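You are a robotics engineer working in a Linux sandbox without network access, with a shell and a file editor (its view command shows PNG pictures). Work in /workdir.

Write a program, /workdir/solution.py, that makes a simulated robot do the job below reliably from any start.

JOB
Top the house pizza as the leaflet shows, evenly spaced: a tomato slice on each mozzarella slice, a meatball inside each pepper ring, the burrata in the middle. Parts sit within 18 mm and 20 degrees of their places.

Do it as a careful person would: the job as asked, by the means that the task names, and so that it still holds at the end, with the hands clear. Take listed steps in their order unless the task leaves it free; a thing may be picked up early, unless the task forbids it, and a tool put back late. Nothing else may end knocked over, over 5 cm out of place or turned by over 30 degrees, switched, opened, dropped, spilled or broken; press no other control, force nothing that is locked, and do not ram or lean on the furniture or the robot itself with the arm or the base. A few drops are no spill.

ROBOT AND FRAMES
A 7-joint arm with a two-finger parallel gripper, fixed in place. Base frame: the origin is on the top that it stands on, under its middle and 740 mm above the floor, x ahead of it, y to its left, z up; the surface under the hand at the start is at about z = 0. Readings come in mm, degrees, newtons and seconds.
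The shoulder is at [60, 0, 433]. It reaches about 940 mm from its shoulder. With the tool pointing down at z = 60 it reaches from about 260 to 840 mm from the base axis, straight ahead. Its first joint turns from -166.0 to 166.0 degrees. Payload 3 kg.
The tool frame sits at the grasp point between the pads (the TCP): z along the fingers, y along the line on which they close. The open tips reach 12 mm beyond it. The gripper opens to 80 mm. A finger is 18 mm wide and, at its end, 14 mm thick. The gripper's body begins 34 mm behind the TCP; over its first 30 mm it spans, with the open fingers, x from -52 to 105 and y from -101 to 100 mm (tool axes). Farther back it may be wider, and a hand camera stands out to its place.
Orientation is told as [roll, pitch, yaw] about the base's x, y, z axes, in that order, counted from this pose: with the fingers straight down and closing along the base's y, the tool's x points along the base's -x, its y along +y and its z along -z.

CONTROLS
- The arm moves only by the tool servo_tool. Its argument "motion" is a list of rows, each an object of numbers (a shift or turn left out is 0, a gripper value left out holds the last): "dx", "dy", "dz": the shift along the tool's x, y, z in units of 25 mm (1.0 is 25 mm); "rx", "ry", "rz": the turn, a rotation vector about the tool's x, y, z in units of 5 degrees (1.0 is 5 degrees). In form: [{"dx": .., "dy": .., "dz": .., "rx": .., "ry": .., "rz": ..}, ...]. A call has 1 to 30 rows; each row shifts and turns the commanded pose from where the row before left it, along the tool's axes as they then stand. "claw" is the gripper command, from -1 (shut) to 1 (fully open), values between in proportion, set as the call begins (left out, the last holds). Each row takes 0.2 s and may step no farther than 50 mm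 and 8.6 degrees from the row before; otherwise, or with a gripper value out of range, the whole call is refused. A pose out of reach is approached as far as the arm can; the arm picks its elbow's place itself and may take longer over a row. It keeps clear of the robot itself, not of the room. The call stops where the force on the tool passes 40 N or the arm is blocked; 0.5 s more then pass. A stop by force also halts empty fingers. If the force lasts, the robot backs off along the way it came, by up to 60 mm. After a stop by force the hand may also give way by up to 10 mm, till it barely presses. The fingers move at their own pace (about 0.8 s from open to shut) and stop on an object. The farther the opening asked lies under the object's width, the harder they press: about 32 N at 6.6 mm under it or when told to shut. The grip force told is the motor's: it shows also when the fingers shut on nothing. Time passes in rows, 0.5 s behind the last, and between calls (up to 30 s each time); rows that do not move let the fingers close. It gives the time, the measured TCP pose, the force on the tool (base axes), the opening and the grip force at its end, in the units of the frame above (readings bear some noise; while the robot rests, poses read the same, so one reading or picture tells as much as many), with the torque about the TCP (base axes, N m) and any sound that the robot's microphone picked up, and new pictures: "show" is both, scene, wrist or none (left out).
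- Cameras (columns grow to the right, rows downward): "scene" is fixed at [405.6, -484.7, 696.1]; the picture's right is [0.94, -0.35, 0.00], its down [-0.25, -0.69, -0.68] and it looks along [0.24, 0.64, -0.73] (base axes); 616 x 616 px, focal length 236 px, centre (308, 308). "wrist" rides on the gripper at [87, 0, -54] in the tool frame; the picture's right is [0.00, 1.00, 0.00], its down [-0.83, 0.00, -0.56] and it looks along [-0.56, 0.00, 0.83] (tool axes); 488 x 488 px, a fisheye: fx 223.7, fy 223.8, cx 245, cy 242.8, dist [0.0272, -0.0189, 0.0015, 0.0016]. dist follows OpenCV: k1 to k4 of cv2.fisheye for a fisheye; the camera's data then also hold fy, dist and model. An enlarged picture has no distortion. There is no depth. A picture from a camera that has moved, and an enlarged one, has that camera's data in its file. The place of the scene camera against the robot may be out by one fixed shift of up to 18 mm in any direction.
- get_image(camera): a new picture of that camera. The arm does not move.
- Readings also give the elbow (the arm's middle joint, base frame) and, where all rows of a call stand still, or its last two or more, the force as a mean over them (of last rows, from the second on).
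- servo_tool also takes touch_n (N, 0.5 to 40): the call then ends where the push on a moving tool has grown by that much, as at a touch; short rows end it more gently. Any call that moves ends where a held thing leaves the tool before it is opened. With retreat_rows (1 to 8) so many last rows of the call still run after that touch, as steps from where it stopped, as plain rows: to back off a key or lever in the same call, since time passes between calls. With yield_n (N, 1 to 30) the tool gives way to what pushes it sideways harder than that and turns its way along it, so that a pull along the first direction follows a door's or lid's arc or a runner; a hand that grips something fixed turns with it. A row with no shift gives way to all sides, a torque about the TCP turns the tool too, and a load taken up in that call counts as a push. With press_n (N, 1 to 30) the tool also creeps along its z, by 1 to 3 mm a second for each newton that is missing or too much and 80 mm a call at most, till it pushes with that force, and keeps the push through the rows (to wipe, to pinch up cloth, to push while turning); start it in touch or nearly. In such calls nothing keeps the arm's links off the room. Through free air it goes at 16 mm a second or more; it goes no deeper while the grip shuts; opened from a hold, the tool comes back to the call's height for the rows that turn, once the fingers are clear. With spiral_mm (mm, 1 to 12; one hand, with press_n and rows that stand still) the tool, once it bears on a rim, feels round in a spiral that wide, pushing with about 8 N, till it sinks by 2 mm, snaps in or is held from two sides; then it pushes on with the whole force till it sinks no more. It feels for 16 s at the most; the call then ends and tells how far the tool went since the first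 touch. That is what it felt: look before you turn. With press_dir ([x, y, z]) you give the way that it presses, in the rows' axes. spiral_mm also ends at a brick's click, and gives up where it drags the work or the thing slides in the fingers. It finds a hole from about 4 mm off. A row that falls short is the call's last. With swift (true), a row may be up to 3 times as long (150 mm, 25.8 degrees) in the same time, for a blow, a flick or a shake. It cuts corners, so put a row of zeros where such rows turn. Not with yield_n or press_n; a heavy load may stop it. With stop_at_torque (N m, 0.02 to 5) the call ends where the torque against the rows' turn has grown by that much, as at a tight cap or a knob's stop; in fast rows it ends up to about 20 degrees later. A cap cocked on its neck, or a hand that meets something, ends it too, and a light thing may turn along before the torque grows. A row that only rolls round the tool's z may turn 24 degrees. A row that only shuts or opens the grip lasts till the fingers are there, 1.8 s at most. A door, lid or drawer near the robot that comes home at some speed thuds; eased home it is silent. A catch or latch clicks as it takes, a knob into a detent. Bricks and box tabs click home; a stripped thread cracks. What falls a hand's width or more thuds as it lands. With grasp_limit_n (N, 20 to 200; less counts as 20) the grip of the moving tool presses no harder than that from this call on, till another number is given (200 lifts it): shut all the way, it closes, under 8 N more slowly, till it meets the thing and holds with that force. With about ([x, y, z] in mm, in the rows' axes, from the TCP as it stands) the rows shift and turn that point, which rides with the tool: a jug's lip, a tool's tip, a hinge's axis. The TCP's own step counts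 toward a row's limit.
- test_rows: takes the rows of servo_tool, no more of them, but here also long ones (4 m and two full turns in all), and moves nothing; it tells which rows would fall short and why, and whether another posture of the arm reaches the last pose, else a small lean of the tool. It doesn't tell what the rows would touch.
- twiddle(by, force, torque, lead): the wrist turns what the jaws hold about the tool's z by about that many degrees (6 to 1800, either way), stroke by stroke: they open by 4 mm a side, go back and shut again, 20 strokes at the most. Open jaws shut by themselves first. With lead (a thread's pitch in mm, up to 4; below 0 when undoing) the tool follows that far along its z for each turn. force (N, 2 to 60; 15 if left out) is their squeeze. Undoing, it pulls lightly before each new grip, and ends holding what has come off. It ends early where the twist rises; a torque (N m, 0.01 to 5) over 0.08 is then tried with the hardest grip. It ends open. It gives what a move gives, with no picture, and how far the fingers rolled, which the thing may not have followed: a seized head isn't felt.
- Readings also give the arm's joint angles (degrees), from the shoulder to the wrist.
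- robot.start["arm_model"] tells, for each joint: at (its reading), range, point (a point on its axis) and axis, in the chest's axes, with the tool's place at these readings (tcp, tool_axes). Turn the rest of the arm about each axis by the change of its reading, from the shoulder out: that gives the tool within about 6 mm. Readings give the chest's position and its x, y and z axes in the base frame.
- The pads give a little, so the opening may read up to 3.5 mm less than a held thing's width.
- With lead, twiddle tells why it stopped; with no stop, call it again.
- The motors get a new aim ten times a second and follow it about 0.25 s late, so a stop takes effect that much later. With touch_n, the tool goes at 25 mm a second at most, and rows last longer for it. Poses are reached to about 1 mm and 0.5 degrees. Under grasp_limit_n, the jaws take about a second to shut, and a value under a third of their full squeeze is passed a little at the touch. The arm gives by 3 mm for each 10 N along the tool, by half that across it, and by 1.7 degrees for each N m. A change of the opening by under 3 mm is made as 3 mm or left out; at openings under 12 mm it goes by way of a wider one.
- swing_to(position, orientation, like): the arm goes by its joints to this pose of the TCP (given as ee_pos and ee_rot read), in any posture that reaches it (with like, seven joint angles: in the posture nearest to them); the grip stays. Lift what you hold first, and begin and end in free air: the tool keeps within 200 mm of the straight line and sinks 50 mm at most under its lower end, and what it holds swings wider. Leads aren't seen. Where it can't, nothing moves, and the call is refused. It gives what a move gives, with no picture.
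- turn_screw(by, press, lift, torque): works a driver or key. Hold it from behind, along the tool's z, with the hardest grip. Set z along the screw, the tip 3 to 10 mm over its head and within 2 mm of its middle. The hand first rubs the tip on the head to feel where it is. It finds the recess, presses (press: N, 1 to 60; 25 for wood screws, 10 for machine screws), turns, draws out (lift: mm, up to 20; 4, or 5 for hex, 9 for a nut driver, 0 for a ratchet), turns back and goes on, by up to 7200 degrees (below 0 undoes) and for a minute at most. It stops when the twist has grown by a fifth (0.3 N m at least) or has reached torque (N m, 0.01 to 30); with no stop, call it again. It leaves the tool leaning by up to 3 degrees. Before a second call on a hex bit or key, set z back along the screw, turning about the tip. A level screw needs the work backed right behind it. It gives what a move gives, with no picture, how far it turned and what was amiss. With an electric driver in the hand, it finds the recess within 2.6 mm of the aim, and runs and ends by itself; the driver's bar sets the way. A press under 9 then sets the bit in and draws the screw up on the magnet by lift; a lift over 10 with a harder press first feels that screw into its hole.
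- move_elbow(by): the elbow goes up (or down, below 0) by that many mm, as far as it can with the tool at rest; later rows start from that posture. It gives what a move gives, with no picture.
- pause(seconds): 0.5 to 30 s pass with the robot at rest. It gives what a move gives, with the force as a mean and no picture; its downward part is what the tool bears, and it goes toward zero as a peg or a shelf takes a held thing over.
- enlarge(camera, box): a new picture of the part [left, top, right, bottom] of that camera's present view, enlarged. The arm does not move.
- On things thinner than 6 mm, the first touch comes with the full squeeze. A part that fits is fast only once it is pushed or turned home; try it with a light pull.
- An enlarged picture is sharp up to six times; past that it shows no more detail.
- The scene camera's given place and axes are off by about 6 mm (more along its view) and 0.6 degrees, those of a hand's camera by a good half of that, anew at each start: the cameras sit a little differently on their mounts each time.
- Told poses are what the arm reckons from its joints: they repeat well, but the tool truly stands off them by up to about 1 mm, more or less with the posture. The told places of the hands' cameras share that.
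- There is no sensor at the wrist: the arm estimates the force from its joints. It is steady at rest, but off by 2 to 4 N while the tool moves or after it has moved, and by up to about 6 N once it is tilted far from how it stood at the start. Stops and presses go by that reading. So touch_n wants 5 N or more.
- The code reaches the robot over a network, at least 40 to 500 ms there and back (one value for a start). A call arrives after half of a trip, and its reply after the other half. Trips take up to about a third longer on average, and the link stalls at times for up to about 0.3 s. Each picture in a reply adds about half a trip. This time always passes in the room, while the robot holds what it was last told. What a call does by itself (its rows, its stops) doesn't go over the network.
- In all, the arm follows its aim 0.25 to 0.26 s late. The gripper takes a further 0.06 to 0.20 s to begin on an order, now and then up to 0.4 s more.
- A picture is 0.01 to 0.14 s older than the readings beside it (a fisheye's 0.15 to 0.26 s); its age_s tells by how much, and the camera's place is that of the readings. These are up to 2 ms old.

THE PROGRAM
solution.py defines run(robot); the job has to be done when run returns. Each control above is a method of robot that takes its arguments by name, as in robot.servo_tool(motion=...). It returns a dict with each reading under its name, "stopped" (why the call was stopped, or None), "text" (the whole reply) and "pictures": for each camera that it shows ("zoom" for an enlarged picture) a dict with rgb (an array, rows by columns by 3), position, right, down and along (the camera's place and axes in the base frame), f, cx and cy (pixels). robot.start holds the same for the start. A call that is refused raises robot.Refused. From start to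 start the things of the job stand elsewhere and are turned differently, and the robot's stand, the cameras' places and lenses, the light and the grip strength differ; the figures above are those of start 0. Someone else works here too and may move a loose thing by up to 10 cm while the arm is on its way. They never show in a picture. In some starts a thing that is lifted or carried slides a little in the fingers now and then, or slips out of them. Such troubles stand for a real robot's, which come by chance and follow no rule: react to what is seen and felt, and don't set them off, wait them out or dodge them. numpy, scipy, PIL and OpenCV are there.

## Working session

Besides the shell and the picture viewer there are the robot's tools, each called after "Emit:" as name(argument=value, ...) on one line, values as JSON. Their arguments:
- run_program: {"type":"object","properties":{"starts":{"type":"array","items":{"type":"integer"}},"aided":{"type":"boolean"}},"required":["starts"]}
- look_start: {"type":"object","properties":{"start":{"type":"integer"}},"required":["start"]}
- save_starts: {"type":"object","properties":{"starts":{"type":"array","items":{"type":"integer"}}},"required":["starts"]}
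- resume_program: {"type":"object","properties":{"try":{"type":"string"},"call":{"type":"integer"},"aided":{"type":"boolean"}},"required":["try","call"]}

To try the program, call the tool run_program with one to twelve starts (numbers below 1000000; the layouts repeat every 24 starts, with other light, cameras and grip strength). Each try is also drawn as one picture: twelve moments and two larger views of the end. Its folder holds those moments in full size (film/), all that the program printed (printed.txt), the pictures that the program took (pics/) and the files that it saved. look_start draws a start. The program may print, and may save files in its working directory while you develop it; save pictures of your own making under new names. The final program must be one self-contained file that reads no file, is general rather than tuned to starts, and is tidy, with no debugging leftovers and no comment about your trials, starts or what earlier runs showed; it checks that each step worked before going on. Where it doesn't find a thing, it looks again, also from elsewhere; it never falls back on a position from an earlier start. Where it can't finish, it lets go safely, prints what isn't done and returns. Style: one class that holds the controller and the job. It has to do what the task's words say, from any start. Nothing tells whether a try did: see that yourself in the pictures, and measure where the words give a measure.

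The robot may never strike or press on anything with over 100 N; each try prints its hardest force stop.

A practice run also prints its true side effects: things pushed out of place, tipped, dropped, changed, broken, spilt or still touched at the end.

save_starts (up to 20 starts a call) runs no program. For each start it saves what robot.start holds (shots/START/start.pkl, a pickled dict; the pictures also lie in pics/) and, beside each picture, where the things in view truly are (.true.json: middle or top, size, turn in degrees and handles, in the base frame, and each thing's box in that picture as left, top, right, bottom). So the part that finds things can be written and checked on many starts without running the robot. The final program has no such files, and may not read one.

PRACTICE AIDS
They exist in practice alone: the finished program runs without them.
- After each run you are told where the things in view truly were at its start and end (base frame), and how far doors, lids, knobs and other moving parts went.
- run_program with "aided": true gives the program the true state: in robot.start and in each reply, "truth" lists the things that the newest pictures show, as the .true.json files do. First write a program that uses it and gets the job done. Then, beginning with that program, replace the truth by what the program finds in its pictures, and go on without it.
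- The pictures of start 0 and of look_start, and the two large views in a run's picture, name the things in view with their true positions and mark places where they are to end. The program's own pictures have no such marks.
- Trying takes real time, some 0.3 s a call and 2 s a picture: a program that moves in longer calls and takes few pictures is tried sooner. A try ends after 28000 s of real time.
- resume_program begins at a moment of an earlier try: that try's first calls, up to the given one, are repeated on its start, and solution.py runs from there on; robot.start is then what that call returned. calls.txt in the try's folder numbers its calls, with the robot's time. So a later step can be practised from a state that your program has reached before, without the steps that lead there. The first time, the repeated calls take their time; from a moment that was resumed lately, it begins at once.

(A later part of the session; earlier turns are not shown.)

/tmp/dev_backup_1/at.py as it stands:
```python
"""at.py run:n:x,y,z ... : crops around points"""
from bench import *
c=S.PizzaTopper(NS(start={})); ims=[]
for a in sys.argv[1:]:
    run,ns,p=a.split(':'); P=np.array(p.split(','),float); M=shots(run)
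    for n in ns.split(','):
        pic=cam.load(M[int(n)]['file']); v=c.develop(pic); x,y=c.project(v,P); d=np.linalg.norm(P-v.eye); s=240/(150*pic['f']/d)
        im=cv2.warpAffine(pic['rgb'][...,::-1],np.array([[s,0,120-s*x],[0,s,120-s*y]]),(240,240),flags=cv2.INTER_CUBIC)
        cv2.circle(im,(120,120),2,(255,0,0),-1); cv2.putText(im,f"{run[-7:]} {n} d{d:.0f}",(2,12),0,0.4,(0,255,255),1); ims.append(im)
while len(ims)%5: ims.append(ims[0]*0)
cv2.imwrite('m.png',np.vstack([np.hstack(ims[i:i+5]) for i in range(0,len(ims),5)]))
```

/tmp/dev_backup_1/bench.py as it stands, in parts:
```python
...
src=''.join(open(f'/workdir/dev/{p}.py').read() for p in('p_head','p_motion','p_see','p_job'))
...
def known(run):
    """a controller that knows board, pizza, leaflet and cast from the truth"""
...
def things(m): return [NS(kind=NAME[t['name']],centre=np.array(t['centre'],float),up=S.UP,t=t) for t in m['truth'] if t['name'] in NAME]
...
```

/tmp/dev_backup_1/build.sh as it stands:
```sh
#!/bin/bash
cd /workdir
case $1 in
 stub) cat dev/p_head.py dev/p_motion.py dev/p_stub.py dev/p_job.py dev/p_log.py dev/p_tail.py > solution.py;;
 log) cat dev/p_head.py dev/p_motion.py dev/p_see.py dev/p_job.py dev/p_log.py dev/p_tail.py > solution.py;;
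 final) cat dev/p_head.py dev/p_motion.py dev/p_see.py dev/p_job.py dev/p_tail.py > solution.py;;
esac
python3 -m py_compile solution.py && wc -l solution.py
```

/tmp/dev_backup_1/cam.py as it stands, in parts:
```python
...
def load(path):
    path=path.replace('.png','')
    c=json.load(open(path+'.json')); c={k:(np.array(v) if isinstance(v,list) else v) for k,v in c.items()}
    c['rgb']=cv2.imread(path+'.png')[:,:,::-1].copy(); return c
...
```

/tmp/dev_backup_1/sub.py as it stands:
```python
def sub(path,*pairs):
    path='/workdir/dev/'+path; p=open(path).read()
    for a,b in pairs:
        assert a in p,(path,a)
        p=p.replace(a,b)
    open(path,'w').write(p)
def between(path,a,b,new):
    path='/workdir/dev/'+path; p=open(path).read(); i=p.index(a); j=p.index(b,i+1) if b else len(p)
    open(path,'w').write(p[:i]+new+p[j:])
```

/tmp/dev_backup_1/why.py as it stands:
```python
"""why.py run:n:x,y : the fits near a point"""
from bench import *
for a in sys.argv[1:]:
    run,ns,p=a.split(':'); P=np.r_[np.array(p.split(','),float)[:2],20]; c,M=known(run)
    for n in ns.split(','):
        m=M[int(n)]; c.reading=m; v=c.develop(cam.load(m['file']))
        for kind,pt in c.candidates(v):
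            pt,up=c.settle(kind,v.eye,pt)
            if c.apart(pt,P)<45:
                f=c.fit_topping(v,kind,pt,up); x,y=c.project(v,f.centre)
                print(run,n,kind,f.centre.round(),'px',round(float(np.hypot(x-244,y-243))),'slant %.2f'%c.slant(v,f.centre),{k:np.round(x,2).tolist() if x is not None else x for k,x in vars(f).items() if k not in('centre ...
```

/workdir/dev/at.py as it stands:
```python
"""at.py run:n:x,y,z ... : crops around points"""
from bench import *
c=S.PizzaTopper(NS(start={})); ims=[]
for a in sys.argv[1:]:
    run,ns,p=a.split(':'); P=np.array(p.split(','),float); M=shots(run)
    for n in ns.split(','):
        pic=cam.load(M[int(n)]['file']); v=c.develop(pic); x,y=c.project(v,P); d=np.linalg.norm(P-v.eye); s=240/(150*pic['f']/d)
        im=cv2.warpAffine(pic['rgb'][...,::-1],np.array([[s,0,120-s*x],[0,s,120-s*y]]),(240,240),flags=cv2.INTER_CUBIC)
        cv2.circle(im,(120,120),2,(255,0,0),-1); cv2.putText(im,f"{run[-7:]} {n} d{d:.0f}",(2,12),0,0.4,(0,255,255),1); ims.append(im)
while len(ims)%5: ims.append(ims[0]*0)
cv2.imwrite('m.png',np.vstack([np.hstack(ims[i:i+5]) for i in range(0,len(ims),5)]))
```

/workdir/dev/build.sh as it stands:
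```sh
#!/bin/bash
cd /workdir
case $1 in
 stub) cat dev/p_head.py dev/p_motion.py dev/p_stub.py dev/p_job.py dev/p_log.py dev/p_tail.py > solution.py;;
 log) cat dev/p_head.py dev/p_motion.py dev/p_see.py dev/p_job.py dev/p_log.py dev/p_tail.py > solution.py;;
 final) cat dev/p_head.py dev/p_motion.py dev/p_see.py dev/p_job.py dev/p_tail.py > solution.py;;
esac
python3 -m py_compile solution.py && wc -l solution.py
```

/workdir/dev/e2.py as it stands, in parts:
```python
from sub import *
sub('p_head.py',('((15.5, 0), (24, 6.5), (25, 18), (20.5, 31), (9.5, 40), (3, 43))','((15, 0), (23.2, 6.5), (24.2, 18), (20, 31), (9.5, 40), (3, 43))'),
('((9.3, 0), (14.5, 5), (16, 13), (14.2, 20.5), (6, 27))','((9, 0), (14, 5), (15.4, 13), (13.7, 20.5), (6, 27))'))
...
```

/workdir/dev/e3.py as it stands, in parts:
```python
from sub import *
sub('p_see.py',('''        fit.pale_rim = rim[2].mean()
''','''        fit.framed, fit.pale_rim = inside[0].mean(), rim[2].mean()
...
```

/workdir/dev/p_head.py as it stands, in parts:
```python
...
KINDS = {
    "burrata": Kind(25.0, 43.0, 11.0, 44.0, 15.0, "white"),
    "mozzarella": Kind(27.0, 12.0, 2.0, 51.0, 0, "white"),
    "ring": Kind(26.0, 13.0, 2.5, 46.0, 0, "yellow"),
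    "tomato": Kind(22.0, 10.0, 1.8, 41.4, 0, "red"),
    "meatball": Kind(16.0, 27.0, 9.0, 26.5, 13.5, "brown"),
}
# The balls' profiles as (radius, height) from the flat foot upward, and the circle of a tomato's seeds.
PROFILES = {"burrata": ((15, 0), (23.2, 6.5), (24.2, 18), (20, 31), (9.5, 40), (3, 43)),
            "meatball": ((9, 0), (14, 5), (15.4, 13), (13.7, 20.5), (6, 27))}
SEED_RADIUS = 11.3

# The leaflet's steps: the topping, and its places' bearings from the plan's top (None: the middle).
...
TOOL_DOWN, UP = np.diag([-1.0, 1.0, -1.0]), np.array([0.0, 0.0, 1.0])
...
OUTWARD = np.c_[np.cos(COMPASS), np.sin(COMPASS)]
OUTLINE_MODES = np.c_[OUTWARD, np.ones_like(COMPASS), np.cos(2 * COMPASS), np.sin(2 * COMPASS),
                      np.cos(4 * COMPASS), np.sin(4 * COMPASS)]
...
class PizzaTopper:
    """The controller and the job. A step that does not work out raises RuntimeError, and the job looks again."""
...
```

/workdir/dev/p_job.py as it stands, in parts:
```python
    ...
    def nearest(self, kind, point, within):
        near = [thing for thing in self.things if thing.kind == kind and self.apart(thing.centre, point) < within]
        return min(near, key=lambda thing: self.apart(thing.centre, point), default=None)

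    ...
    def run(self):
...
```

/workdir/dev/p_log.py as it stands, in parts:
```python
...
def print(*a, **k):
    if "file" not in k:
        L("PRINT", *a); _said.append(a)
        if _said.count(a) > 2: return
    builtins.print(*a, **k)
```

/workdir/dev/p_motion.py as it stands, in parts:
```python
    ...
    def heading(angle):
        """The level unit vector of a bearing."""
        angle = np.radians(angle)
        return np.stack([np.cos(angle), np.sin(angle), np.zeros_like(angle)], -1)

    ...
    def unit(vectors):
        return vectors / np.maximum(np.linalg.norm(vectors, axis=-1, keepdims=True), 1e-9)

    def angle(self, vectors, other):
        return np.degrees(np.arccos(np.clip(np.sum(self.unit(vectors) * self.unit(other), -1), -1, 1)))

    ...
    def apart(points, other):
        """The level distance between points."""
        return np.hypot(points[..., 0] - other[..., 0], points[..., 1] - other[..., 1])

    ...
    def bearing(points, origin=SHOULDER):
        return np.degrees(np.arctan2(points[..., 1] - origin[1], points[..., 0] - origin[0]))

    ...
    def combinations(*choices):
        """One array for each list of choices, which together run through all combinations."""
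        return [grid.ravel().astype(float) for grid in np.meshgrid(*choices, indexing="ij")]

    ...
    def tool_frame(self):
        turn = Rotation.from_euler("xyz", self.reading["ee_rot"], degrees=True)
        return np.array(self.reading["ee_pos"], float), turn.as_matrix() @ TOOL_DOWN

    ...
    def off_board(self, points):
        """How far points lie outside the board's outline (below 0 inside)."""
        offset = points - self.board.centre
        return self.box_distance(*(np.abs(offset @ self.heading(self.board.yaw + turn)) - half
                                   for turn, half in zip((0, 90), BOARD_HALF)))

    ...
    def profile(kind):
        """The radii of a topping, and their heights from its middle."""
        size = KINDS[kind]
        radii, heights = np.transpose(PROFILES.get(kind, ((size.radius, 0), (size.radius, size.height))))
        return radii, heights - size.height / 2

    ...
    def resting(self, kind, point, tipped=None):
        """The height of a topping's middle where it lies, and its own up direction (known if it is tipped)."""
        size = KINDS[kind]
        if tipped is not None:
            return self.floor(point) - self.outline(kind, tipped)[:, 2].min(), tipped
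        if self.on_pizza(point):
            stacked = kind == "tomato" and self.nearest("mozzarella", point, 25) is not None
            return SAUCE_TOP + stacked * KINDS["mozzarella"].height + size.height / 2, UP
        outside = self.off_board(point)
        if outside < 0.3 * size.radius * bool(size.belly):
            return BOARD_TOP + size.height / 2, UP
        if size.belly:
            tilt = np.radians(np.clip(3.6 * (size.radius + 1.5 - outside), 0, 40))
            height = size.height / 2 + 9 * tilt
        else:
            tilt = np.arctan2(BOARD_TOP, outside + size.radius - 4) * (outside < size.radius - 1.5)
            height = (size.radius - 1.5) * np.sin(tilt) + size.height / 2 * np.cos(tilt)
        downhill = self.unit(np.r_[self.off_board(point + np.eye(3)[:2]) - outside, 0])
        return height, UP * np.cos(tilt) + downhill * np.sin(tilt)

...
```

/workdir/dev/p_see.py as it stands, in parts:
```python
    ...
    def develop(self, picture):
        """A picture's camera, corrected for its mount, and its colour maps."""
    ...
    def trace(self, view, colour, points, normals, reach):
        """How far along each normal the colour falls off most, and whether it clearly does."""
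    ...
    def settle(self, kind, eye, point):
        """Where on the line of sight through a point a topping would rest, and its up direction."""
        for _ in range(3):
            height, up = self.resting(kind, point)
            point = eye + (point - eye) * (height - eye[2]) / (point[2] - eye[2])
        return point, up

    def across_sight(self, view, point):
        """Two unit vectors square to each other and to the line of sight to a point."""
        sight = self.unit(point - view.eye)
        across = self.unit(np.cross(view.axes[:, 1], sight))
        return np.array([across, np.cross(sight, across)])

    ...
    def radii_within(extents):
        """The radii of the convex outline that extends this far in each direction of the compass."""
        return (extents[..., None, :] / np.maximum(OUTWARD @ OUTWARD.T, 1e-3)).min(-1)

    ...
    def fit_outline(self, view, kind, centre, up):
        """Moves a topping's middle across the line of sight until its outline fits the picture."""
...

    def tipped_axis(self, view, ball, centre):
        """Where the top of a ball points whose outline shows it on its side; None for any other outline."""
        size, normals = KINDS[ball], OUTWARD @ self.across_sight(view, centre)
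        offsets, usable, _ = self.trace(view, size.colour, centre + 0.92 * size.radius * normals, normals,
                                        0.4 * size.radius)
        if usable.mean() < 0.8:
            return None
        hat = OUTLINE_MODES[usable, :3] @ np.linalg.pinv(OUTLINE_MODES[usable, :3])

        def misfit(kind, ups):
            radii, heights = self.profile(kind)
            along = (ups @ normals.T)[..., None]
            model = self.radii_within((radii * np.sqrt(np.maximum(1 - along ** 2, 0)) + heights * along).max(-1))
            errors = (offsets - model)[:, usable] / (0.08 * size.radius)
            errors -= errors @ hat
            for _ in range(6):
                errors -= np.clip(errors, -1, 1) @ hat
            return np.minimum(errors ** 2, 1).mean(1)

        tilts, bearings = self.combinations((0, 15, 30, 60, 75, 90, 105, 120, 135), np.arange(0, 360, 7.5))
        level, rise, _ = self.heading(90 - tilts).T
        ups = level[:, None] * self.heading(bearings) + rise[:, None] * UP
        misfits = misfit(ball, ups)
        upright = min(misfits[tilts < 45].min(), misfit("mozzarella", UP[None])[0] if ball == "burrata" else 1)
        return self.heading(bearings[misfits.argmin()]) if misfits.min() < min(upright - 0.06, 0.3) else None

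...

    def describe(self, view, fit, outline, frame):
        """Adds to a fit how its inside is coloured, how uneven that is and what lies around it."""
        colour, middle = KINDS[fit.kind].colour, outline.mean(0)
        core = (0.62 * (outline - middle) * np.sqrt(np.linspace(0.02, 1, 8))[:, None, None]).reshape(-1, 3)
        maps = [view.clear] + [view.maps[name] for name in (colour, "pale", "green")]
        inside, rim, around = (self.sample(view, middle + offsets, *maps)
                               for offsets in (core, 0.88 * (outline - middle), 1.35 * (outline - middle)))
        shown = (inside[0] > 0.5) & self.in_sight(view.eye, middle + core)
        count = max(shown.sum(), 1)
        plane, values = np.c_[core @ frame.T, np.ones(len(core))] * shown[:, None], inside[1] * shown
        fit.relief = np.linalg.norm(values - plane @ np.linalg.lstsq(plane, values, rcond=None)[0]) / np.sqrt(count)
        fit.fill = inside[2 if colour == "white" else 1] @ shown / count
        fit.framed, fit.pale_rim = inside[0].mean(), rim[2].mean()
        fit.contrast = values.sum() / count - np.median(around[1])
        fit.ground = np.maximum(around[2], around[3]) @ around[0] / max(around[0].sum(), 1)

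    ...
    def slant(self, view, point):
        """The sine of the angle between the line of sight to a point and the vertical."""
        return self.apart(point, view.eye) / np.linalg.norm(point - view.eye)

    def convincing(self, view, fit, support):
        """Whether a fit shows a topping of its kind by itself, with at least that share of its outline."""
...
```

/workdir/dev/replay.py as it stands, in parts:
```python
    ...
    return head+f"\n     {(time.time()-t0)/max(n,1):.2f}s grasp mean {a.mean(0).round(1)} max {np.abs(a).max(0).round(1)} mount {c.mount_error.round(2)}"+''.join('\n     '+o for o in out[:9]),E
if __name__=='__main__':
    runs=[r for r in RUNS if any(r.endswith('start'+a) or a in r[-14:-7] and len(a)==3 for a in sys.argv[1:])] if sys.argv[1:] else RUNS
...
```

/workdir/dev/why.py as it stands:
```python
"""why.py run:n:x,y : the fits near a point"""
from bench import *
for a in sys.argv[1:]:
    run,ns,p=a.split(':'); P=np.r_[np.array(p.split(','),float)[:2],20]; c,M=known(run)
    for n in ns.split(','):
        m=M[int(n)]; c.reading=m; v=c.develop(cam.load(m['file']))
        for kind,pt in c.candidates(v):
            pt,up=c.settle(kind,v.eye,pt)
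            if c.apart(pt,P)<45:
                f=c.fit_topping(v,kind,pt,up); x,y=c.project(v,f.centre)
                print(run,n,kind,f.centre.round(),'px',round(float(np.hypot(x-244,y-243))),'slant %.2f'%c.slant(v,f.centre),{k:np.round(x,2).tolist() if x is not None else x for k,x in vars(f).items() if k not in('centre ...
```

```bash
cd /workdir/dev; export OMP_NUM_THREADS=1; python3 why.py 028_start58:53,54:109,645 | cut -c1-260; python3 at.py 028_start58:53,54,55,56:109,645,15; cp m.png m1.png; python3 at.py 028_start58:56,57,58:267,417,38; cp m.png m2.png; python3 at.py 022_start10:53,54:109,645,15 2>/dev/null; python3 - <<'E'
from PIL import Image
a,b=Image.open('m1.png'),Image.open('m2.png'); m=Image.new('RGB',(1200,240)); m.paste(a.crop((0,0,480,240)),(0,0)); m.paste(b.crop((0,0,720,240)),(480,0)); m.save('m.png')
E
```

```text
Traceback (most recent call last):
numpy._core._exceptions._UFuncOutputCastingError: Cannot cast ufunc 'multiply' output from dtype('float64') to dtype('bool') with casting rule 'same_kind'

During handling of the above exception, another exception occurred:

Traceback (most recent call last):
  File "/workdir/dev/why.py", line 11, in <module>
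    print(run,n,kind,f.centre.round(),'px',round(float(np.hypot(x-244,y-243))),'slant %.2f'%c.slant(v,f.centre),{k:np.round(x,2).tolist() if x is not None else x for k,x in vars(f).items() if k not in('centre','kind')},c.convincing(v,f,0.65))
                                                                                                                   ~~~~~~~~^^^^^
numpy._core._exceptions._UFuncOutputCastingError: Cannot cast ufunc 'multiply' output from dtype('float64') to dtype('bool') with casting rule 'same_kind'
```

View /workdir/dev/m.png

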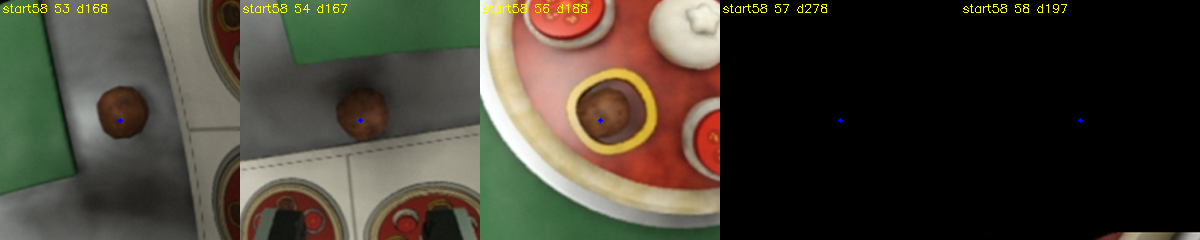

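```bash
cd /workdir/dev; export OMP_NUM_THREADS=1; sed -i 's/np.round(x,2).tolist() if x is not None else x/np.round(np.asarray(x,float),2).tolist() if x is not None else x/' why.py; python3 why.py 028_start58:53,54:109,645 | cut -c1-230; sed -n 1,30p bench.py | cut -c1-220
```

```text
028_start58 53 mozzarella [115. 597.   7.] px 194 slant 0.27 {'seen': 1.0, 'support': 0.21, 'tipped': None, 'tilt_known': 0.0, 'relief': 0.05, 'fill': 1.0, 'framed': 1.0, 'pale_rim': 1.0, 'contrast': 0.42, 'ground': 0.85} False
028_start58 53 meatball [106. 640.  13.] px 142 slant 0.03 {'seen': 1.0, 'support': 1.0, 'tipped': [-0.99, -0.13, 0.0], 'tilt_known': 1.0, 'relief': 0.0, 'fill': 1.0, 'framed': 1.0, 'pale_rim': 0.0, 'contrast': 1.0, 'ground': 1.0}
028_start58 54 meatball [112. 643.  14.] px 21 slant 0.60 {'seen': 1.0, 'support': 1.0, 'tipped': None, 'tilt_known': 0.0, 'relief': 0.0, 'fill': 1.0, 'framed': 1.0, 'pale_rim': 0.0, 'contrast': 1.0, 'ground': 1.0} True
import sys,os,glob,pickle,time; sys.path.insert(0,'/workdir/dev'); from data import *; import cv2
from types import SimpleNamespace as NS
from scipy import optimize
from scipy.spatial.transform import Rotation as Rot
src=''.join(open(f'/workdir/dev/{p}.py').read() for p in('p_head','p_motion','p_see','p_job'))
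import types; S=types.ModuleType('S'); exec(compile(src,'sol','exec'),S.__dict__); open('/tmp/sol.py','w').write(src)
def known(run):
    """a controller that knows board, pizza, leaflet and cast from the truth"""
    M=shots(run); c=S.PizzaTopper(NS(start={}))
    for m in M[:8]:
        for t in m['truth']:
            if t['name']=='topping board': c.board=NS(centre=np.r_[t['centre'][:2],0.],yaw=t['yaw'])
            if t['name']=='sauced pizza': c.pizza=np.r_[t['centre'][:2],0.]
            if 'leaflet' in t['name']:
                back=c.heading(t['yaw']+90); c.leaflet=NS(foot=np.r_[t['centre'][:2],0.]-back*96.5,axes=np.c_[c.heading(t['yaw']),back,S.UP])
    L=[]
    for m in M[2:5]:
        v=c.develop(cam.load(m["file"])); g,(cl,*l)=c.overhead(v,c.board.centre,450,10,v.clear,*np.moveaxis(v.logs,-1,0)); o=c.off_board(g)
        L.append(np.stack(l,-1)[(cl>.99)&(o>15)&(o<90)])
    L=np.vstack(L); L-=L.mean(1,keepdims=True); c.colour_cast=np.median(L,0).astype('f')
    return c,M
def things(m): return [NS(kind=NAME[t['name']],centre=np.array(t['centre'],float),up=S.UP,t=t) for t in m['truth'] if t['name'] in NAME]
RUNS=sorted(glob.glob('/workdir/runs/01[5-8]*'))
```

```bash
cd /workdir/dev; cat > tip.py <<'E'
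"""statistics of the tilt test"""
import bench; from bench import *
import multiprocessing as mp
line='        return self.heading(bearings[misfits.argmin()]) if misfits.min()'
src2=src.replace(line,'        self.scores=(misfits[tilts>45].min(),upright,tilts[misfits.argmin()])\n'+line); assert src2!=src
if os.environ.get('W'): src2=src2.replace('0.08 * size.radius',os.environ['W']+' * size.radius')
exec(compile(src2,'sol','exec'),S.__dict__)
def work(run):
    c,M=known(run); out=[]
    if c.pizza is None: return out
    for m in M:
        if m['tag']=='survey': continue
        c.reading=m; v=None; p,A=c.tool_frame()
        for t in things(m):
            if t.kind not in S.PROFILES or (m['held'] and np.linalg.norm(t.centre-p)<30): continue
            eye=p+A@S.CAMERA; d=np.linalg.norm(t.centre-eye); sl=c.apart(t.centre,eye)/d
            if d>290 or sl>0.62 or any(o.kind=='ring' and c.apart(o.centre,t.centre)<20 for o in things(m)): continue
            v=v or c.develop(cam.load(m['file']))
            f=c.fit_outline(v,t.kind,t.centre,S.UP); c.scores=None
            if f.fill<0.8: continue
            c.tipped_axis(v,t.kind,f.centre)
            if c.scores: out.append((t.kind,t.t['tilt'],d,sl,*c.scores,run[-12:],m['n']))
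    return out
if __name__=='__main__':
    with mp.Pool(2) as P: R=sum(P.map(work,sorted(glob.glob('/workdir/runs/02[245678]*')),1),[])
    for k in S.PROFILES:
        for name,sel in (('tipped',lambda r:r[1]>45),('upright',lambda r:r[1]<=45)):
            X=sorted([r for r in R if r[0]==k and sel(r)],key=lambda r:r[4]-r[5]); print(k,name,len(X))
            for r in X[:12 if name=='tipped' else 7]: print('   t%d d%.0f s%.2f side %.2f up %.2f diff %.2f best %d %s %d'%(*r[1:6],r[5]-r[4],*r[6:]))
E
OMP_NUM_THREADS=1 python3 tip.py
```

```text
burrata tipped 0
burrata upright 537
   t14 d170 s0.03 side 0.11 up 0.15 diff 0.04 best 120 s/024_start4 6
   t0 d199 s0.38 side 0.03 up 0.06 diff 0.03 best 120 /028_start71 40
   t0 d274 s0.61 side 0.02 up 0.05 diff 0.03 best 135 /026_start19 31
   t0 d198 s0.36 side 0.04 up 0.06 diff 0.02 best 120 /025_start15 36
   t0 d164 s0.40 side 0.03 up 0.06 diff 0.02 best 135 /026_start19 6
   t0 d189 s0.38 side 0.09 up 0.11 diff 0.02 best 60 /028_start53 46
   t0 d169 s0.01 side 0.04 up 0.06 diff 0.02 best 120 s/024_start6 8
meatball tipped 8
   t80 d170 s0.52 side 0.04 up 0.11 diff 0.07 best 75 /022_start10 55
   t104 d170 s0.00 side 0.09 up 0.15 diff 0.06 best 90 /022_start10 46
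   t104 d169 s0.01 side 0.07 up 0.13 diff 0.06 best 90 /028_start58 53
   t104 d207 s0.42 side 0.07 up 0.09 diff 0.02 best 135 /028_start58 10
   t80 d169 s0.01 side 0.08 up 0.09 diff 0.01 best 90 /022_start10 54
   t104 d208 s0.42 side 0.07 up 0.06 diff -0.00 best 30 /022_start10 6
   t104 d262 s0.32 side 0.06 up 0.06 diff -0.01 best 30 /028_start58 9
   t80 d188 s0.00 side 0.11 up 0.09 diff -0.02 best 30 /022_start10 49
meatball upright 445
   t0 d201 s0.59 side 0.10 up 0.16 diff 0.07 best 105 /026_start21 31
   t0 d140 s0.25 side 0.06 up 0.11 diff 0.06 best 75 s/026_start0 6
   t0 d171 s0.38 side 0.12 up 0.17 diff 0.06 best 120 /025_start16 60
   t0 d153 s0.41 side 0.06 up 0.12 diff 0.06 best 105 /022_start14 30
   t0 d189 s0.51 side 0.04 up 0.10 diff 0.05 best 105 s/024_start1 29
   t0 d183 s0.46 side 0.07 up 0.12 diff 0.05 best 105 s/024_start6 30
   t0 d183 s0.46 side 0.06 up 0.11 diff 0.05 best 105 /028_start53 43
```

```bash
cd /workdir/dev; cat > sig.py <<'E'
"""outlines of meatballs: radii across the line of sight, with the true pose"""
from bench import *
import multiprocessing as mp
def work(run):
    c,M=known(run); out=[]
    if c.pizza is None: return out
    for m in M:
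        if m['tag']=='survey': continue
        c.reading=m; v=None; p,A=c.tool_frame()
        for t in things(m):
            if t.kind!='meatball' or (m['held'] and np.linalg.norm(t.centre-p)<30): continue
            eye=p+A@S.CAMERA; d=np.linalg.norm(t.centre-eye)
            if d>230 or c.apart(t.centre,eye)/d>0.75: continue
            ring=any(o.kind=='ring' and c.apart(o.centre,t.centre)<20 for o in things(m))
            v=v or c.develop(cam.load(m['file']))
            f=c.fit_outline(v,t.kind,t.centre,S.UP)
            if f.fill<0.8 or f.seen<0.99: continue
            F=c.across_sight(v,f.centre); N=S.OUTWARD@F
            o,u,_=c.trace(v,'brown',f.centre+15*N,N,5)
            out.append(dict(run=run[-12:],n=m['n'],tilt=t.t['tilt'],yaw=t.t['yaw'],r=15+o,ok=u,N=N,F=F,d=np.linalg.norm(f.centre-v.eye),sight=c.unit(f.centre-v.eye),ring=ring,c=t.centre,slant=c.slant(v,f.centre),green=c.off_board(t.centre)<-20))
    return out
if __name__=='__main__':
    with mp.Pool(2) as P: R=sum(P.map(work,sorted(glob.glob('/workdir/runs/02[245678]*')),1),[])
    pickle.dump(R,open('/tmp/sig.pkl','wb')); print(len(R))
    from PIL import Image,ImageDraw
    im=Image.new('RGB',(1100,420),'white'); D=ImageDraw.Draw(im); k=0
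    for r in R:
        if r['slant']<0.08 and r['ok'].all() and not r['ring']:
            a=(np.degrees(np.arctan2(r['N'][:,1],r['N'][:,0]))-r['yaw'])%360; H=S.OUTLINE_MODES[:,:2]; y=r['r']-H@np.linalg.lstsq(H,r['r'],rcond=None)[0]
            i=np.argsort(a); k+=1
            D.line([(20+3*x,210-70*(v-15)) for x,v in zip(a[i],y[i])],fill='red' if r['tilt']>45 else ('blue' if r['tilt']<5 else 'green'),width=2 if r['tilt']>45 else 1)
    for v in (13,14,15,16,17): D.text((0,205-70*(v-15)),str(v),fill='black')
    im.save('m.png'); print(k)
E
OMP_NUM_THREADS=1 python3 sig.py
```

```text
716
103
```

View /workdir/dev/m.png

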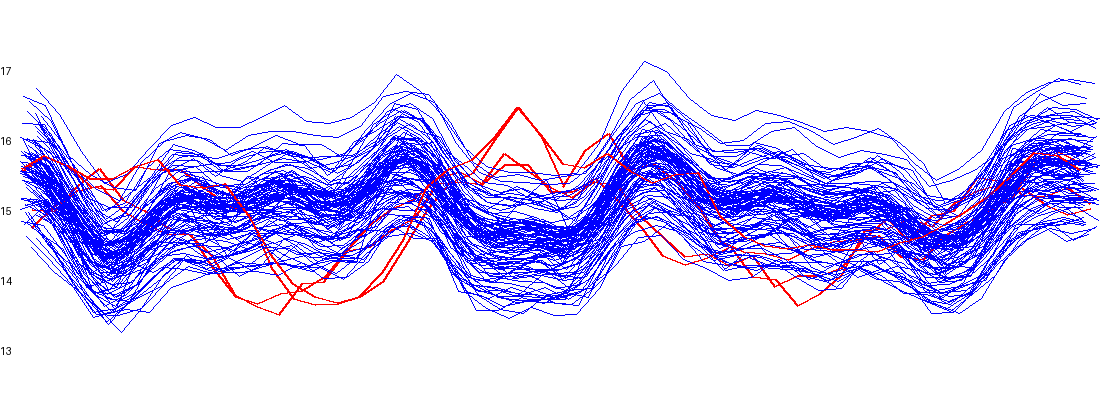

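```bash
cd /workdir/dev; cat > sig2.py <<'E'
from bench import *
R=pickle.load(open('/tmp/sig.pkl','rb')); c=S.PizzaTopper(NS(start={})); H=S.OUTLINE_MODES[:,:3]
def base(r):
    radii,heights=c.profile('meatball'); along=(r['N']@S.UP)[:,None]
    return c.radii_within((radii*np.sqrt(1-along**2)+heights*along).max(-1))
for r in R:
    r['az']=np.degrees(np.arctan2(r['N'][:,1],r['N'][:,0])); r['e']=r['r']-base(r)
K=24; knots=np.arange(K)*360/K
def design(a): return np.array([np.interp(a,knots,np.eye(K)[k],period=360) for k in range(K)]).T
A=[];b=[]
for r in R:
    if r['slant']<0.15 and r['tilt']<5 and r['ok'].all() and not r['ring']:
        P=np.eye(48)-H@np.linalg.pinv(H); A.append(P@design(r['az']-r['yaw'])); b.append(P@r['e'])
L=np.linalg.lstsq(np.vstack(A),np.concatenate(b),rcond=1e-2)[0]; L=L.round(1); print(L.tolist())
def score(r,W):
    u=r['ok']; hat=H[u]@np.linalg.pinv(H[u]); spins=np.arange(0,360,3.)
    e=(r['e']-np.interp(r['az']-spins[:,None],knots,L,period=360))[:,u]/W; e-=e@hat
    for _ in range(6): e-=np.clip(e,-1,1)@hat
    return np.minimum(e**2,1).mean(1).min()
for W in (0.6,):
  for lo,hi in ((0,.1),(.1,.2),(.2,.3),(.3,.45),(.45,.6)):
    X=[r for r in R if lo<=r['slant']<hi and r['ok'].mean()>.8]
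    for ring in (0,1):
        s=np.array([score(r,W) for r in X if r['tilt']<20 and r['ring']==ring]+[0]); t=[round(score(r,W),2) for r in X if r['tilt']>45 and r['ring']==ring]
        print(W,lo,'ring' if ring else 'free',len(s),'median %.2f p90 %.2f top'%(np.median(s),np.percentile(s,90)),np.sort(s)[-3:].round(2),'tipped',t)
E
OMP_NUM_THREADS=1 python3 sig2.py | sed 's/np.float64//g'
```

```text
[0.6, 0.1, -0.9, -0.2, 0.0, -0.1, 0.2, -0.2, 0.5, 0.6, -0.4, -0.5, -0.6, -0.1, 0.9, 0.2, -0.0, 0.1, -0.2, 0.0, -0.5, -0.6, 0.4, 0.6]
0.6 0 free 102 median 0.04 p90 0.06 top [0.09 0.1  0.11] tipped [(0.5), (0.45), (0.47), (0.47)]
0.6 0 ring 90 median 0.41 p90 0.54 top [0.63 0.66 0.68] tipped [(0.33)]
0.6 0.1 free 8 median 0.05 p90 0.11 top [0.06 0.08 0.17] tipped []
0.6 0.1 ring 1 median 0.00 p90 0.00 top [0] tipped []
0.6 0.2 free 19 median 0.14 p90 0.21 top [0.21 0.22 0.23] tipped []
0.6 0.2 ring 8 median 0.32 p90 0.45 top [0.37 0.43 0.51] tipped []
0.6 0.3 free 72 median 0.19 p90 0.28 top [0.32 0.38 0.41] tipped [(0.38), (0.45)]
0.6 0.3 ring 28 median 0.34 p90 0.42 top [0.42 0.44 0.45] tipped []
0.6 0.45 free 198 median 0.23 p90 0.35 top [0.42 0.43 0.51] tipped [(0.41)]
0.6 0.45 ring 71 median 0.58 p90 0.68 top [0.71 0.72 0.73] tipped [(0.52), (0.52)]
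```

```bash
cd /workdir/dev; python3 - <<'E'
from sub import *
between('p_see.py','    def tipped_axis(self, view, ball, centre):','    def describe(self','''    def silhouettes(self, kind, ups, normals):
        """The radii of a topping's outline along the normals, for each direction in which its top may point."""
        radii, heights = self.profile(kind)
        along = (ups @ normals.T)[..., None]
        return self.radii_within((radii * np.sqrt(np.maximum(1 - along ** 2, 0)) + heights * along).max(-1))

    def tipped_axis(self, view, ball, centre):
        """Whether a ball's outline tells how it lies, and where its top points if it lies on its side.

        A meatball is so nearly round that only its lumps, seen from straight above, show it to be upright.
        """
        size, normals = KINDS[ball], OUTWARD @ self.across_sight(view, centre)
        offsets, usable, _ = self.trace(view, size.colour, centre + 0.92 * size.radius * normals, normals,
                                        0.35 * size.radius)
        from_above = self.angle(view.eye - centre, self.resting(ball, centre)[1]) < 14
        if usable.mean() < 0.8 or not (from_above or ball == "burrata"):
            return False, None
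        shift_and_swell = OUTLINE_MODES[usable, :3] @ np.linalg.pinv(OUTLINE_MODES[usable, :3])

        def misfits(models, tolerance=0.08 * size.radius):
            errors = (offsets - models)[:, usable] / tolerance
            errors -= errors @ shift_and_swell
            for _ in range(6):
                errors -= np.clip(errors, -1, 1) @ shift_and_swell
            return np.minimum(errors ** 2, 1).mean(1)

        tilts, bearings = self.combinations((0, 15, 30, 60, 75, 90, 105, 120, 135), np.arange(0, 360, 7.5))
        level, rise, _ = self.heading(90 - tilts).T
        leaning = misfits(self.silhouettes(ball, level[:, None] * self.heading(bearings) + rise[:, None] * UP, normals))
        on_side = np.where(tilts > 45, leaning, np.inf)
        if ball == "meatball":
            spun = self.bearing(normals, np.zeros(3)) - np.arange(0, 360, 3)[:, None]
            lumps = np.interp(spun, np.linspace(0, 360, len(LUMPS), endpoint=False), LUMPS, period=360)
            tipped = misfits(self.silhouettes(ball, UP[None], normals) + lumps, 0.6).min() > 0.3
        else:
            upright = min(leaning[tilts < 45].min(), misfits(self.silhouettes("mozzarella", UP[None], normals))[0])
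            tipped = on_side.min() < min(upright - 0.06, 0.3)
        return tipped or from_above, self.heading(bearings[on_side.argmin()]) if tipped else None

    def fit_topping(self, view, kind, centre, up):
        """Fits a topping's outline, and fits it anew if it turns out to be a ball on its side."""
        fit = self.fit_outline(view, kind, centre, up)
        ball = next((name for name in PROFILES if KINDS[name].colour == KINDS[kind].colour), None)
        if (ball is None or fit.fill < 0.8 or self.slant(view, fit.centre) > 0.55
                or np.linalg.norm(fit.centre - view.eye) > 290 or self.nearest("ring", fit.centre, 20) is not None):
            return fit
        known, tipped = self.tipped_axis(view, ball, fit.centre)
        if tipped is not None:
            fit = self.fit_outline(view, ball, self.settle(ball, view.eye, fit.centre)[0], tipped)
        fit.tilt_known, fit.tipped = known, tipped
        return fit

''')
sub('p_head.py',('''# The balls' profiles as (radius, height) from the flat foot upward, and the circle of a tomato's seeds.
''','''# The balls' profiles as (radius, height) from the flat foot upward.
'''),('SEED_RADIUS = 11.3\n','''# How far a meatball's waist stands out from a circle, once around; the circle of a tomato slice's seeds.
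LUMPS = (0.6, 0.1, -0.9, -0.2, 0.0, -0.1, 0.2, -0.2, 0.5, 0.6, -0.4, -0.5,
         -0.6, -0.1, 0.9, 0.2, 0.0, 0.1, -0.2, 0.0, -0.5, -0.6, 0.4, 0.6)
SEED_RADIUS = 11.3
'''))
E
cat > tip2.py <<'E'
from bench import *
import multiprocessing as mp, collections
def work(run):
    c,M=known(run); out=[]
    if c.pizza is None: return out
    for m in M:
        if m['tag']=='survey': continue
        c.reading=m; v=None; p,A=c.tool_frame(); c.things=[t for t in things(m) if t.kind=='ring']
        for t in things(m):
            if t.kind not in ('meatball','burrata','mozzarella') or (m['held'] and np.linalg.norm(t.centre-p)<30): continue
            eye=p+A@S.CAMERA; d=np.linalg.norm(t.centre-eye)
            if d>290 or c.apart(t.centre,eye)/d>0.55: continue
            v=v or c.develop(cam.load(m['file']))
            f=c.fit_topping(v,t.kind,t.centre+[1,-1,0],S.UP)
            if f.tilt_known: out.append((t.kind,t.t['tilt'],f.tipped,run[-12:],m['n'],round(d),bool(c.convincing(v,f,0.55))))
    return out
if __name__=='__main__':
    with mp.Pool(2) as P: R=sum(P.map(work,sum([sorted(glob.glob('/workdir/runs/'+a+'*')) for a in sys.argv[1:]],[]),1),[])
    print(collections.Counter((r[0],r[1]>45,r[2] is not None) for r in R))
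    for r in R:
        if r[1]>45 or r[2] is not None: print(r[0],r[1],None if r[2] is None else r[2].round(2),*r[3:])
E
OMP_NUM_THREADS=1 python3 tip2.py '02[245678]'; grep -E "picture|OFF|FORGOT|NEW|MISSED" ../runs/028_start71/log.txt | grep -B1 "OFF" | cut -c1-90;  grep -E "picture|OFF|FORGOT|NEW|MISSED" ../runs/028_start53/log.txt | grep -B1 -E "OFF|FORGOT|NEW" | cut -c1-90
```

```text
Counter({('mozzarella', False, False): 246, ('burrata', False, False): 216, ('meatball', False, False): 112, ('meatball', True, True): 4, ('mozzarella', False, True): 3})
meatball 104 [-0.99 -0.13  0.  ] /022_start10 46 170 True
meatball 80 [-1.  0.  0.] /022_start10 49 188 True
meatball 80 [-0.99 -0.13  0.  ] /022_start10 54 169 True
mozzarella 0 [-0.92 -0.38  0.  ] /026_start23 64 265 False
mozzarella 0 [-0.38 -0.92  0.  ] /028_start53 77 264 False
meatball 104 [-0.99 -0.13  0.  ] /028_start58 53 169 True
mozzarella 0 [-0.92 -0.38  0.  ] /028_start71 63 263 True
      picture 48 put/look_at/look [458.7, 361.1, 175.8, 19.9, 0.2, -0.3]
        OFF <tomato [394.0, 339.8, 40.0]> err [18.0, 7.8, 0.0, 0.0]
      picture 8 search/look_at/look [79.7, 710.7, 209.9, 239.6, -0.1, -0.3]
        FORGOT <mozzarella [120.6, 786.2, 12.1]> err [-108.4, 480.2, -5.9, 0.0]
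--
      picture 22 search/look_at/look [114.6, 835.0, 182.9, 260.0, 19.9, -0.1]
        NEW <burrata [123.3, 780.3, 24.2]> err [2.3, -1.7, 2.2, 0.0]
--
      picture 71 pick/look_at/look [456.3, 667.5, 129.4, 120.3, -0.2, 0.1]
        OFF <tomato [331.6, 578.4, 40.0]> err [-9.4, 17.4, 0.0, 0.0]
```

```bash
cd /workdir && ls dev && bash dev/build.sh log && awk 'length>120' solution.py | head; wc -l solution.py; cat dev/p_head.py
```

```text
at.py
bench.py
build.sh
cam.py
colours.py
crop.py
data.py
e1.py
e2.py
e3.py
fake.py
fk.sh
head.py
leaflet.png
leaflet_plan.png
lg.sh
lie.py
lie2.py
lie3.py
lie4.py
m.png
m1.png
m2.png
m_burrata0.png
m_burrata40.png
m_meatball0.png
m_meatball40.png
mont.py
p_head.py
p_job.py
p_log.py
p_motion.py
p_see.py
p_see_v1.py
p_stub.py
p_tail.py
prof.py
rect.py
replay.py
sheet.py
sheet_scene0.png
sheet_scene1.png
sheet_wrist0.png
sheet_wrist1.png
show.py
sig.py
sig2.py
sub.py
sum.sh
t1.py
t10.py
t11.py
t12.py
t13.py
t2.py
t3.py
t4.py
t5.py
t6.py
t7.py
t8.py
t9.py
tip.py
tip2.py
tr.py
truths.py
why.py
x_grip.py
1543 solution.py
    if isinstance(v, SimpleNamespace): return f"<{getattr(v,'kind','')} {_fmt(getattr(v,'centre',getattr(v,'point',None)))}>"
        if name in ("pick", "put", "survey", "look_at", "search"): L(" " * len(_STACK) + f"> {name} {_fmt(a)} t={self.reading['time_s']}")
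            L(" " * len(_STACK) + f"  {name} {_fmt(a)} -> {_fmt(r)} cpu={time.process_time()-t:.1f}" + (f" w={R['width']} g={R['grasp_force']} F={R['contact_force']}" if name in ("lower", "check_hold", "set_opening", "wait") else "") + (f" j={np.round(R['joint angles']).astype(int).tolist()}" if name == "lower" else ""))
for _n in ("pick", "put", "survey", "look_at", "plan_grasp", "plan_release", "route", "lower", "check_hold", "set_opening", "wait", "find_board", "look", "search", "clear_doubts"):
    if r and "in row 1: the held" not in r or abs(R["joint angles"][2]) > 45: L("      stop:", r[:90], _fmt(self.pose()), R["joint angles"], R["contact_force"])
    if "heard" in R["text"] or "sound" in R["text"]: L("      SOUND:", [l for l in R["text"].split("\n") if "heard" in l or "sound" in l])
        print(json.dumps(dict(n=_COUNT[0], tag="/".join(_STACK), t=R["time_s"], ee_pos=R["ee_pos"], ee_rot=R["ee_rot"], width=R["width"], force=R["grasp_force"], truth=R.get("truth"),
              held=None if h is None else dict(kind=h.kind, offset=h.offset.tolist(), up=h.up.tolist()))), file=_META, flush=True)
    if a is not b: L("      straighten", np.round(a["joint angles"]).astype(int).tolist(), "->", np.round(b["joint angles"]).astype(int).tolist(), _fmt(self.pose()), b["stopped"], round(b["time_s"] - a["time_s"], 1), round(float(np.linalg.norm(np.subtract(a["ee_pos"], b["ee_pos"]))), 1))
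_NAME = {"mozzarella slice": "mozzarella", "vine tomato slice": "tomato", "yellow pepper ring": "ring", "beef meatball": "meatball", "burrata": "burrata"}
1543 solution.py
"""Tops the house pizza in the leaflet's order: burrata, mozzarella, rings, tomatoes, meatballs.

Lengths are in mm and angles in degrees, in the robot's base frame. A pose is the array
(x, y, z, yaw, lean, cant): the tool points down, is turned by yaw, leans about its closing
axis so that the hand camera rises, and cants so that one finger is lower than the other.
"""
from collections import namedtuple
from types import SimpleNamespace

import cv2
import numpy as np
from scipy import ndimage, optimize
from scipy.spatial.transform import Rotation

# The toppings. tips: how high over its foot the fingertips take one; grip: the opening that holds
# it without harm; belly: the height at which a ball is widest (0 for a slice).
Kind = namedtuple("Kind", "radius height tips grip belly colour")
KINDS = {
    "burrata": Kind(25.0, 43.0, 11.0, 44.0, 15.0, "white"),
    "mozzarella": Kind(27.0, 12.0, 2.0, 51.0, 0, "white"),
    "ring": Kind(26.0, 13.0, 2.5, 46.0, 0, "yellow"),
    "tomato": Kind(22.0, 10.0, 1.8, 41.4, 0, "red"),
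    "meatball": Kind(16.0, 27.0, 9.0, 26.5, 13.5, "brown"),
}
# The balls' profiles as (radius, height) from the flat foot upward.
PROFILES = {"burrata": ((15, 0), (23.2, 6.5), (24.2, 18), (20, 31), (9.5, 40), (3, 43)),
            "meatball": ((9, 0), (14, 5), (15.4, 13), (13.7, 20.5), (6, 27))}
# How far a meatball's waist stands out from a circle, once around; the circle of a tomato slice's seeds.
LUMPS = (0.6, 0.1, -0.9, -0.2, 0.0, -0.1, 0.2, -0.2, 0.5, 0.6, -0.4, -0.5,
         -0.6, -0.1, 0.9, 0.2, 0.0, 0.1, -0.2, 0.0, -0.5, -0.6, 0.4, 0.6)
SEED_RADIUS = 11.3

# The leaflet's steps: the topping, and its places' bearings from the plan's top (None: the middle).
STEPS = {"burrata": (None,), "mozzarella": (0, 120, 240), "ring": (60, 180, 300),
         "tomato": (0, 120, 240), "meatball": (60, 180, 300)}
BENEATH = {"tomato": "mozzarella", "meatball": "ring"}
PLAN_RADIUS, PLACE_TOLERANCE = 72.0, 9.0

# The sizes of the board, the pizza and the leaflet on its stand.
BOARD_HALF, BOARD_TOP = np.array([330.0, 155.0]), 12.0
PAN_RADIUS, SAUCE_RADIUS, SAUCE_TOP, CRUST_TOP = 137.0, 107.0, 23.0, 29.0
SHEET_WIDTH, SHEET_LENGTH, SHEET_SLOPE, STAND_LIP, STAND_DEPTH = 420.0, 297.0, 63.0, 8.0, 193.0
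# The sauce in the leaflet's drawings, as ellipses: the middle from the sheet's top left, and the half axes.
SHEET_DRAWINGS = ((59, 109, 39, 30), (160, 120, 54, 44), (261, 110, 39, 30), (362, 110, 39, 30),
                  (59, 243, 39, 30), (160, 243, 39, 30), (261, 230, 39, 30), (363, 237, 39, 39))

# The robot: its mounting plate, its arm in the plane of the elbow, and its hand.
PLATE_LOW, PLATE_HIGH = np.array([-220.0, -128.0, 60.0]), np.array([150.0, 222.0, 100.0])
SHOULDER = np.array([60.0, 0.0, 433.0])
UPPER_ARM, FOREARM, WRIST_BACK, WRIST_ASIDE, WRIST_BULGE = 326.6, 392.8, 207.0, 88.0, 82.0
WRIST_SPAN, YAW_SPAN, FOREARM_SKEW, MOST_BEND_BACK = (238.0, 712.0), (-104.0, 196.0), 12.1, 30.0
TIP, HALF_PAD, CAMERA = 12.0, 9.0, np.array([87.0, 0.0, -54.0])
TOOL_DOWN, UP = np.diag([-1.0, 1.0, -1.0]), np.array([0.0, 0.0, 1.0])

# Seeing.
SURVEY_HEIGHT = 390.0  # of the tool while it maps the table
SEARCH_MARGIN = 300.0  # how far from the board a topping may lie
CELL = 2.5  # of the level grids that pictures are laid on
FINGER_ROW = 0.22  # where the fingers begin, in focal lengths below a picture's middle
MOST_SLANT = 0.76  # the sine of the most oblique line of sight that is trusted
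OTHER_VIEW = 14.0  # the angle from which two lines of sight count as different
MOUNT_DOUBT = np.array([4.0, 4.0, 4.0, 0.4, 0.4, 0.4])  # the hand camera's shift and turn on its mount
# An outline is traced along the directions of a compass. It may shift, swell, and bulge in two or four lobes.
COMPASS = np.radians(np.arange(0, 360, 7.5))
OUTWARD = np.c_[np.cos(COMPASS), np.sin(COMPASS)]
OUTLINE_MODES = np.c_[OUTWARD, np.ones_like(COMPASS), np.cos(2 * COMPASS), np.sin(2 * COMPASS),
                      np.cos(4 * COMPASS), np.sin(4 * COMPASS)]

# Handling.
HOVER = 85.0  # how far back from a grasp the hand travels
NUDGE = 38.0  # how far the leaflet may be pushed
SURE_GRIP, FAINT_GRIP = 0.45, 0.22  # the grip forces (N) to lift with, and to carry on with
GRASP_LEANS, RIGHTING_LEANS = (0, 8, -8, 15, -15, 21, -21, 25, 28, 32), np.arange(-32, 53, 6)
MOST_MOVES, MOST_SETBACKS, MOST_SEARCHES, MOST_RIGHTINGS = 90, 30, 3, 6


class PizzaTopper:
    """The controller and the job. A step that does not work out raises RuntimeError, and the job looks again."""

    def __init__(self, robot):
        self.robot = robot
        self.reading = robot.start
        self.board = None
        self.pizza = None
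        self.leaflet = None
        self.plan_top = 0.0
        self.things = []
        self.held = None
        self.touched = False
        self.nudged = False
        self.failed_poses = []
        self.failed_searches = 0
        self.rightings = 0
        self.colour_cast = np.zeros(3, np.float32)
        self.mount_error = np.zeros(6)
        self.shell = self.hand_shell()
```

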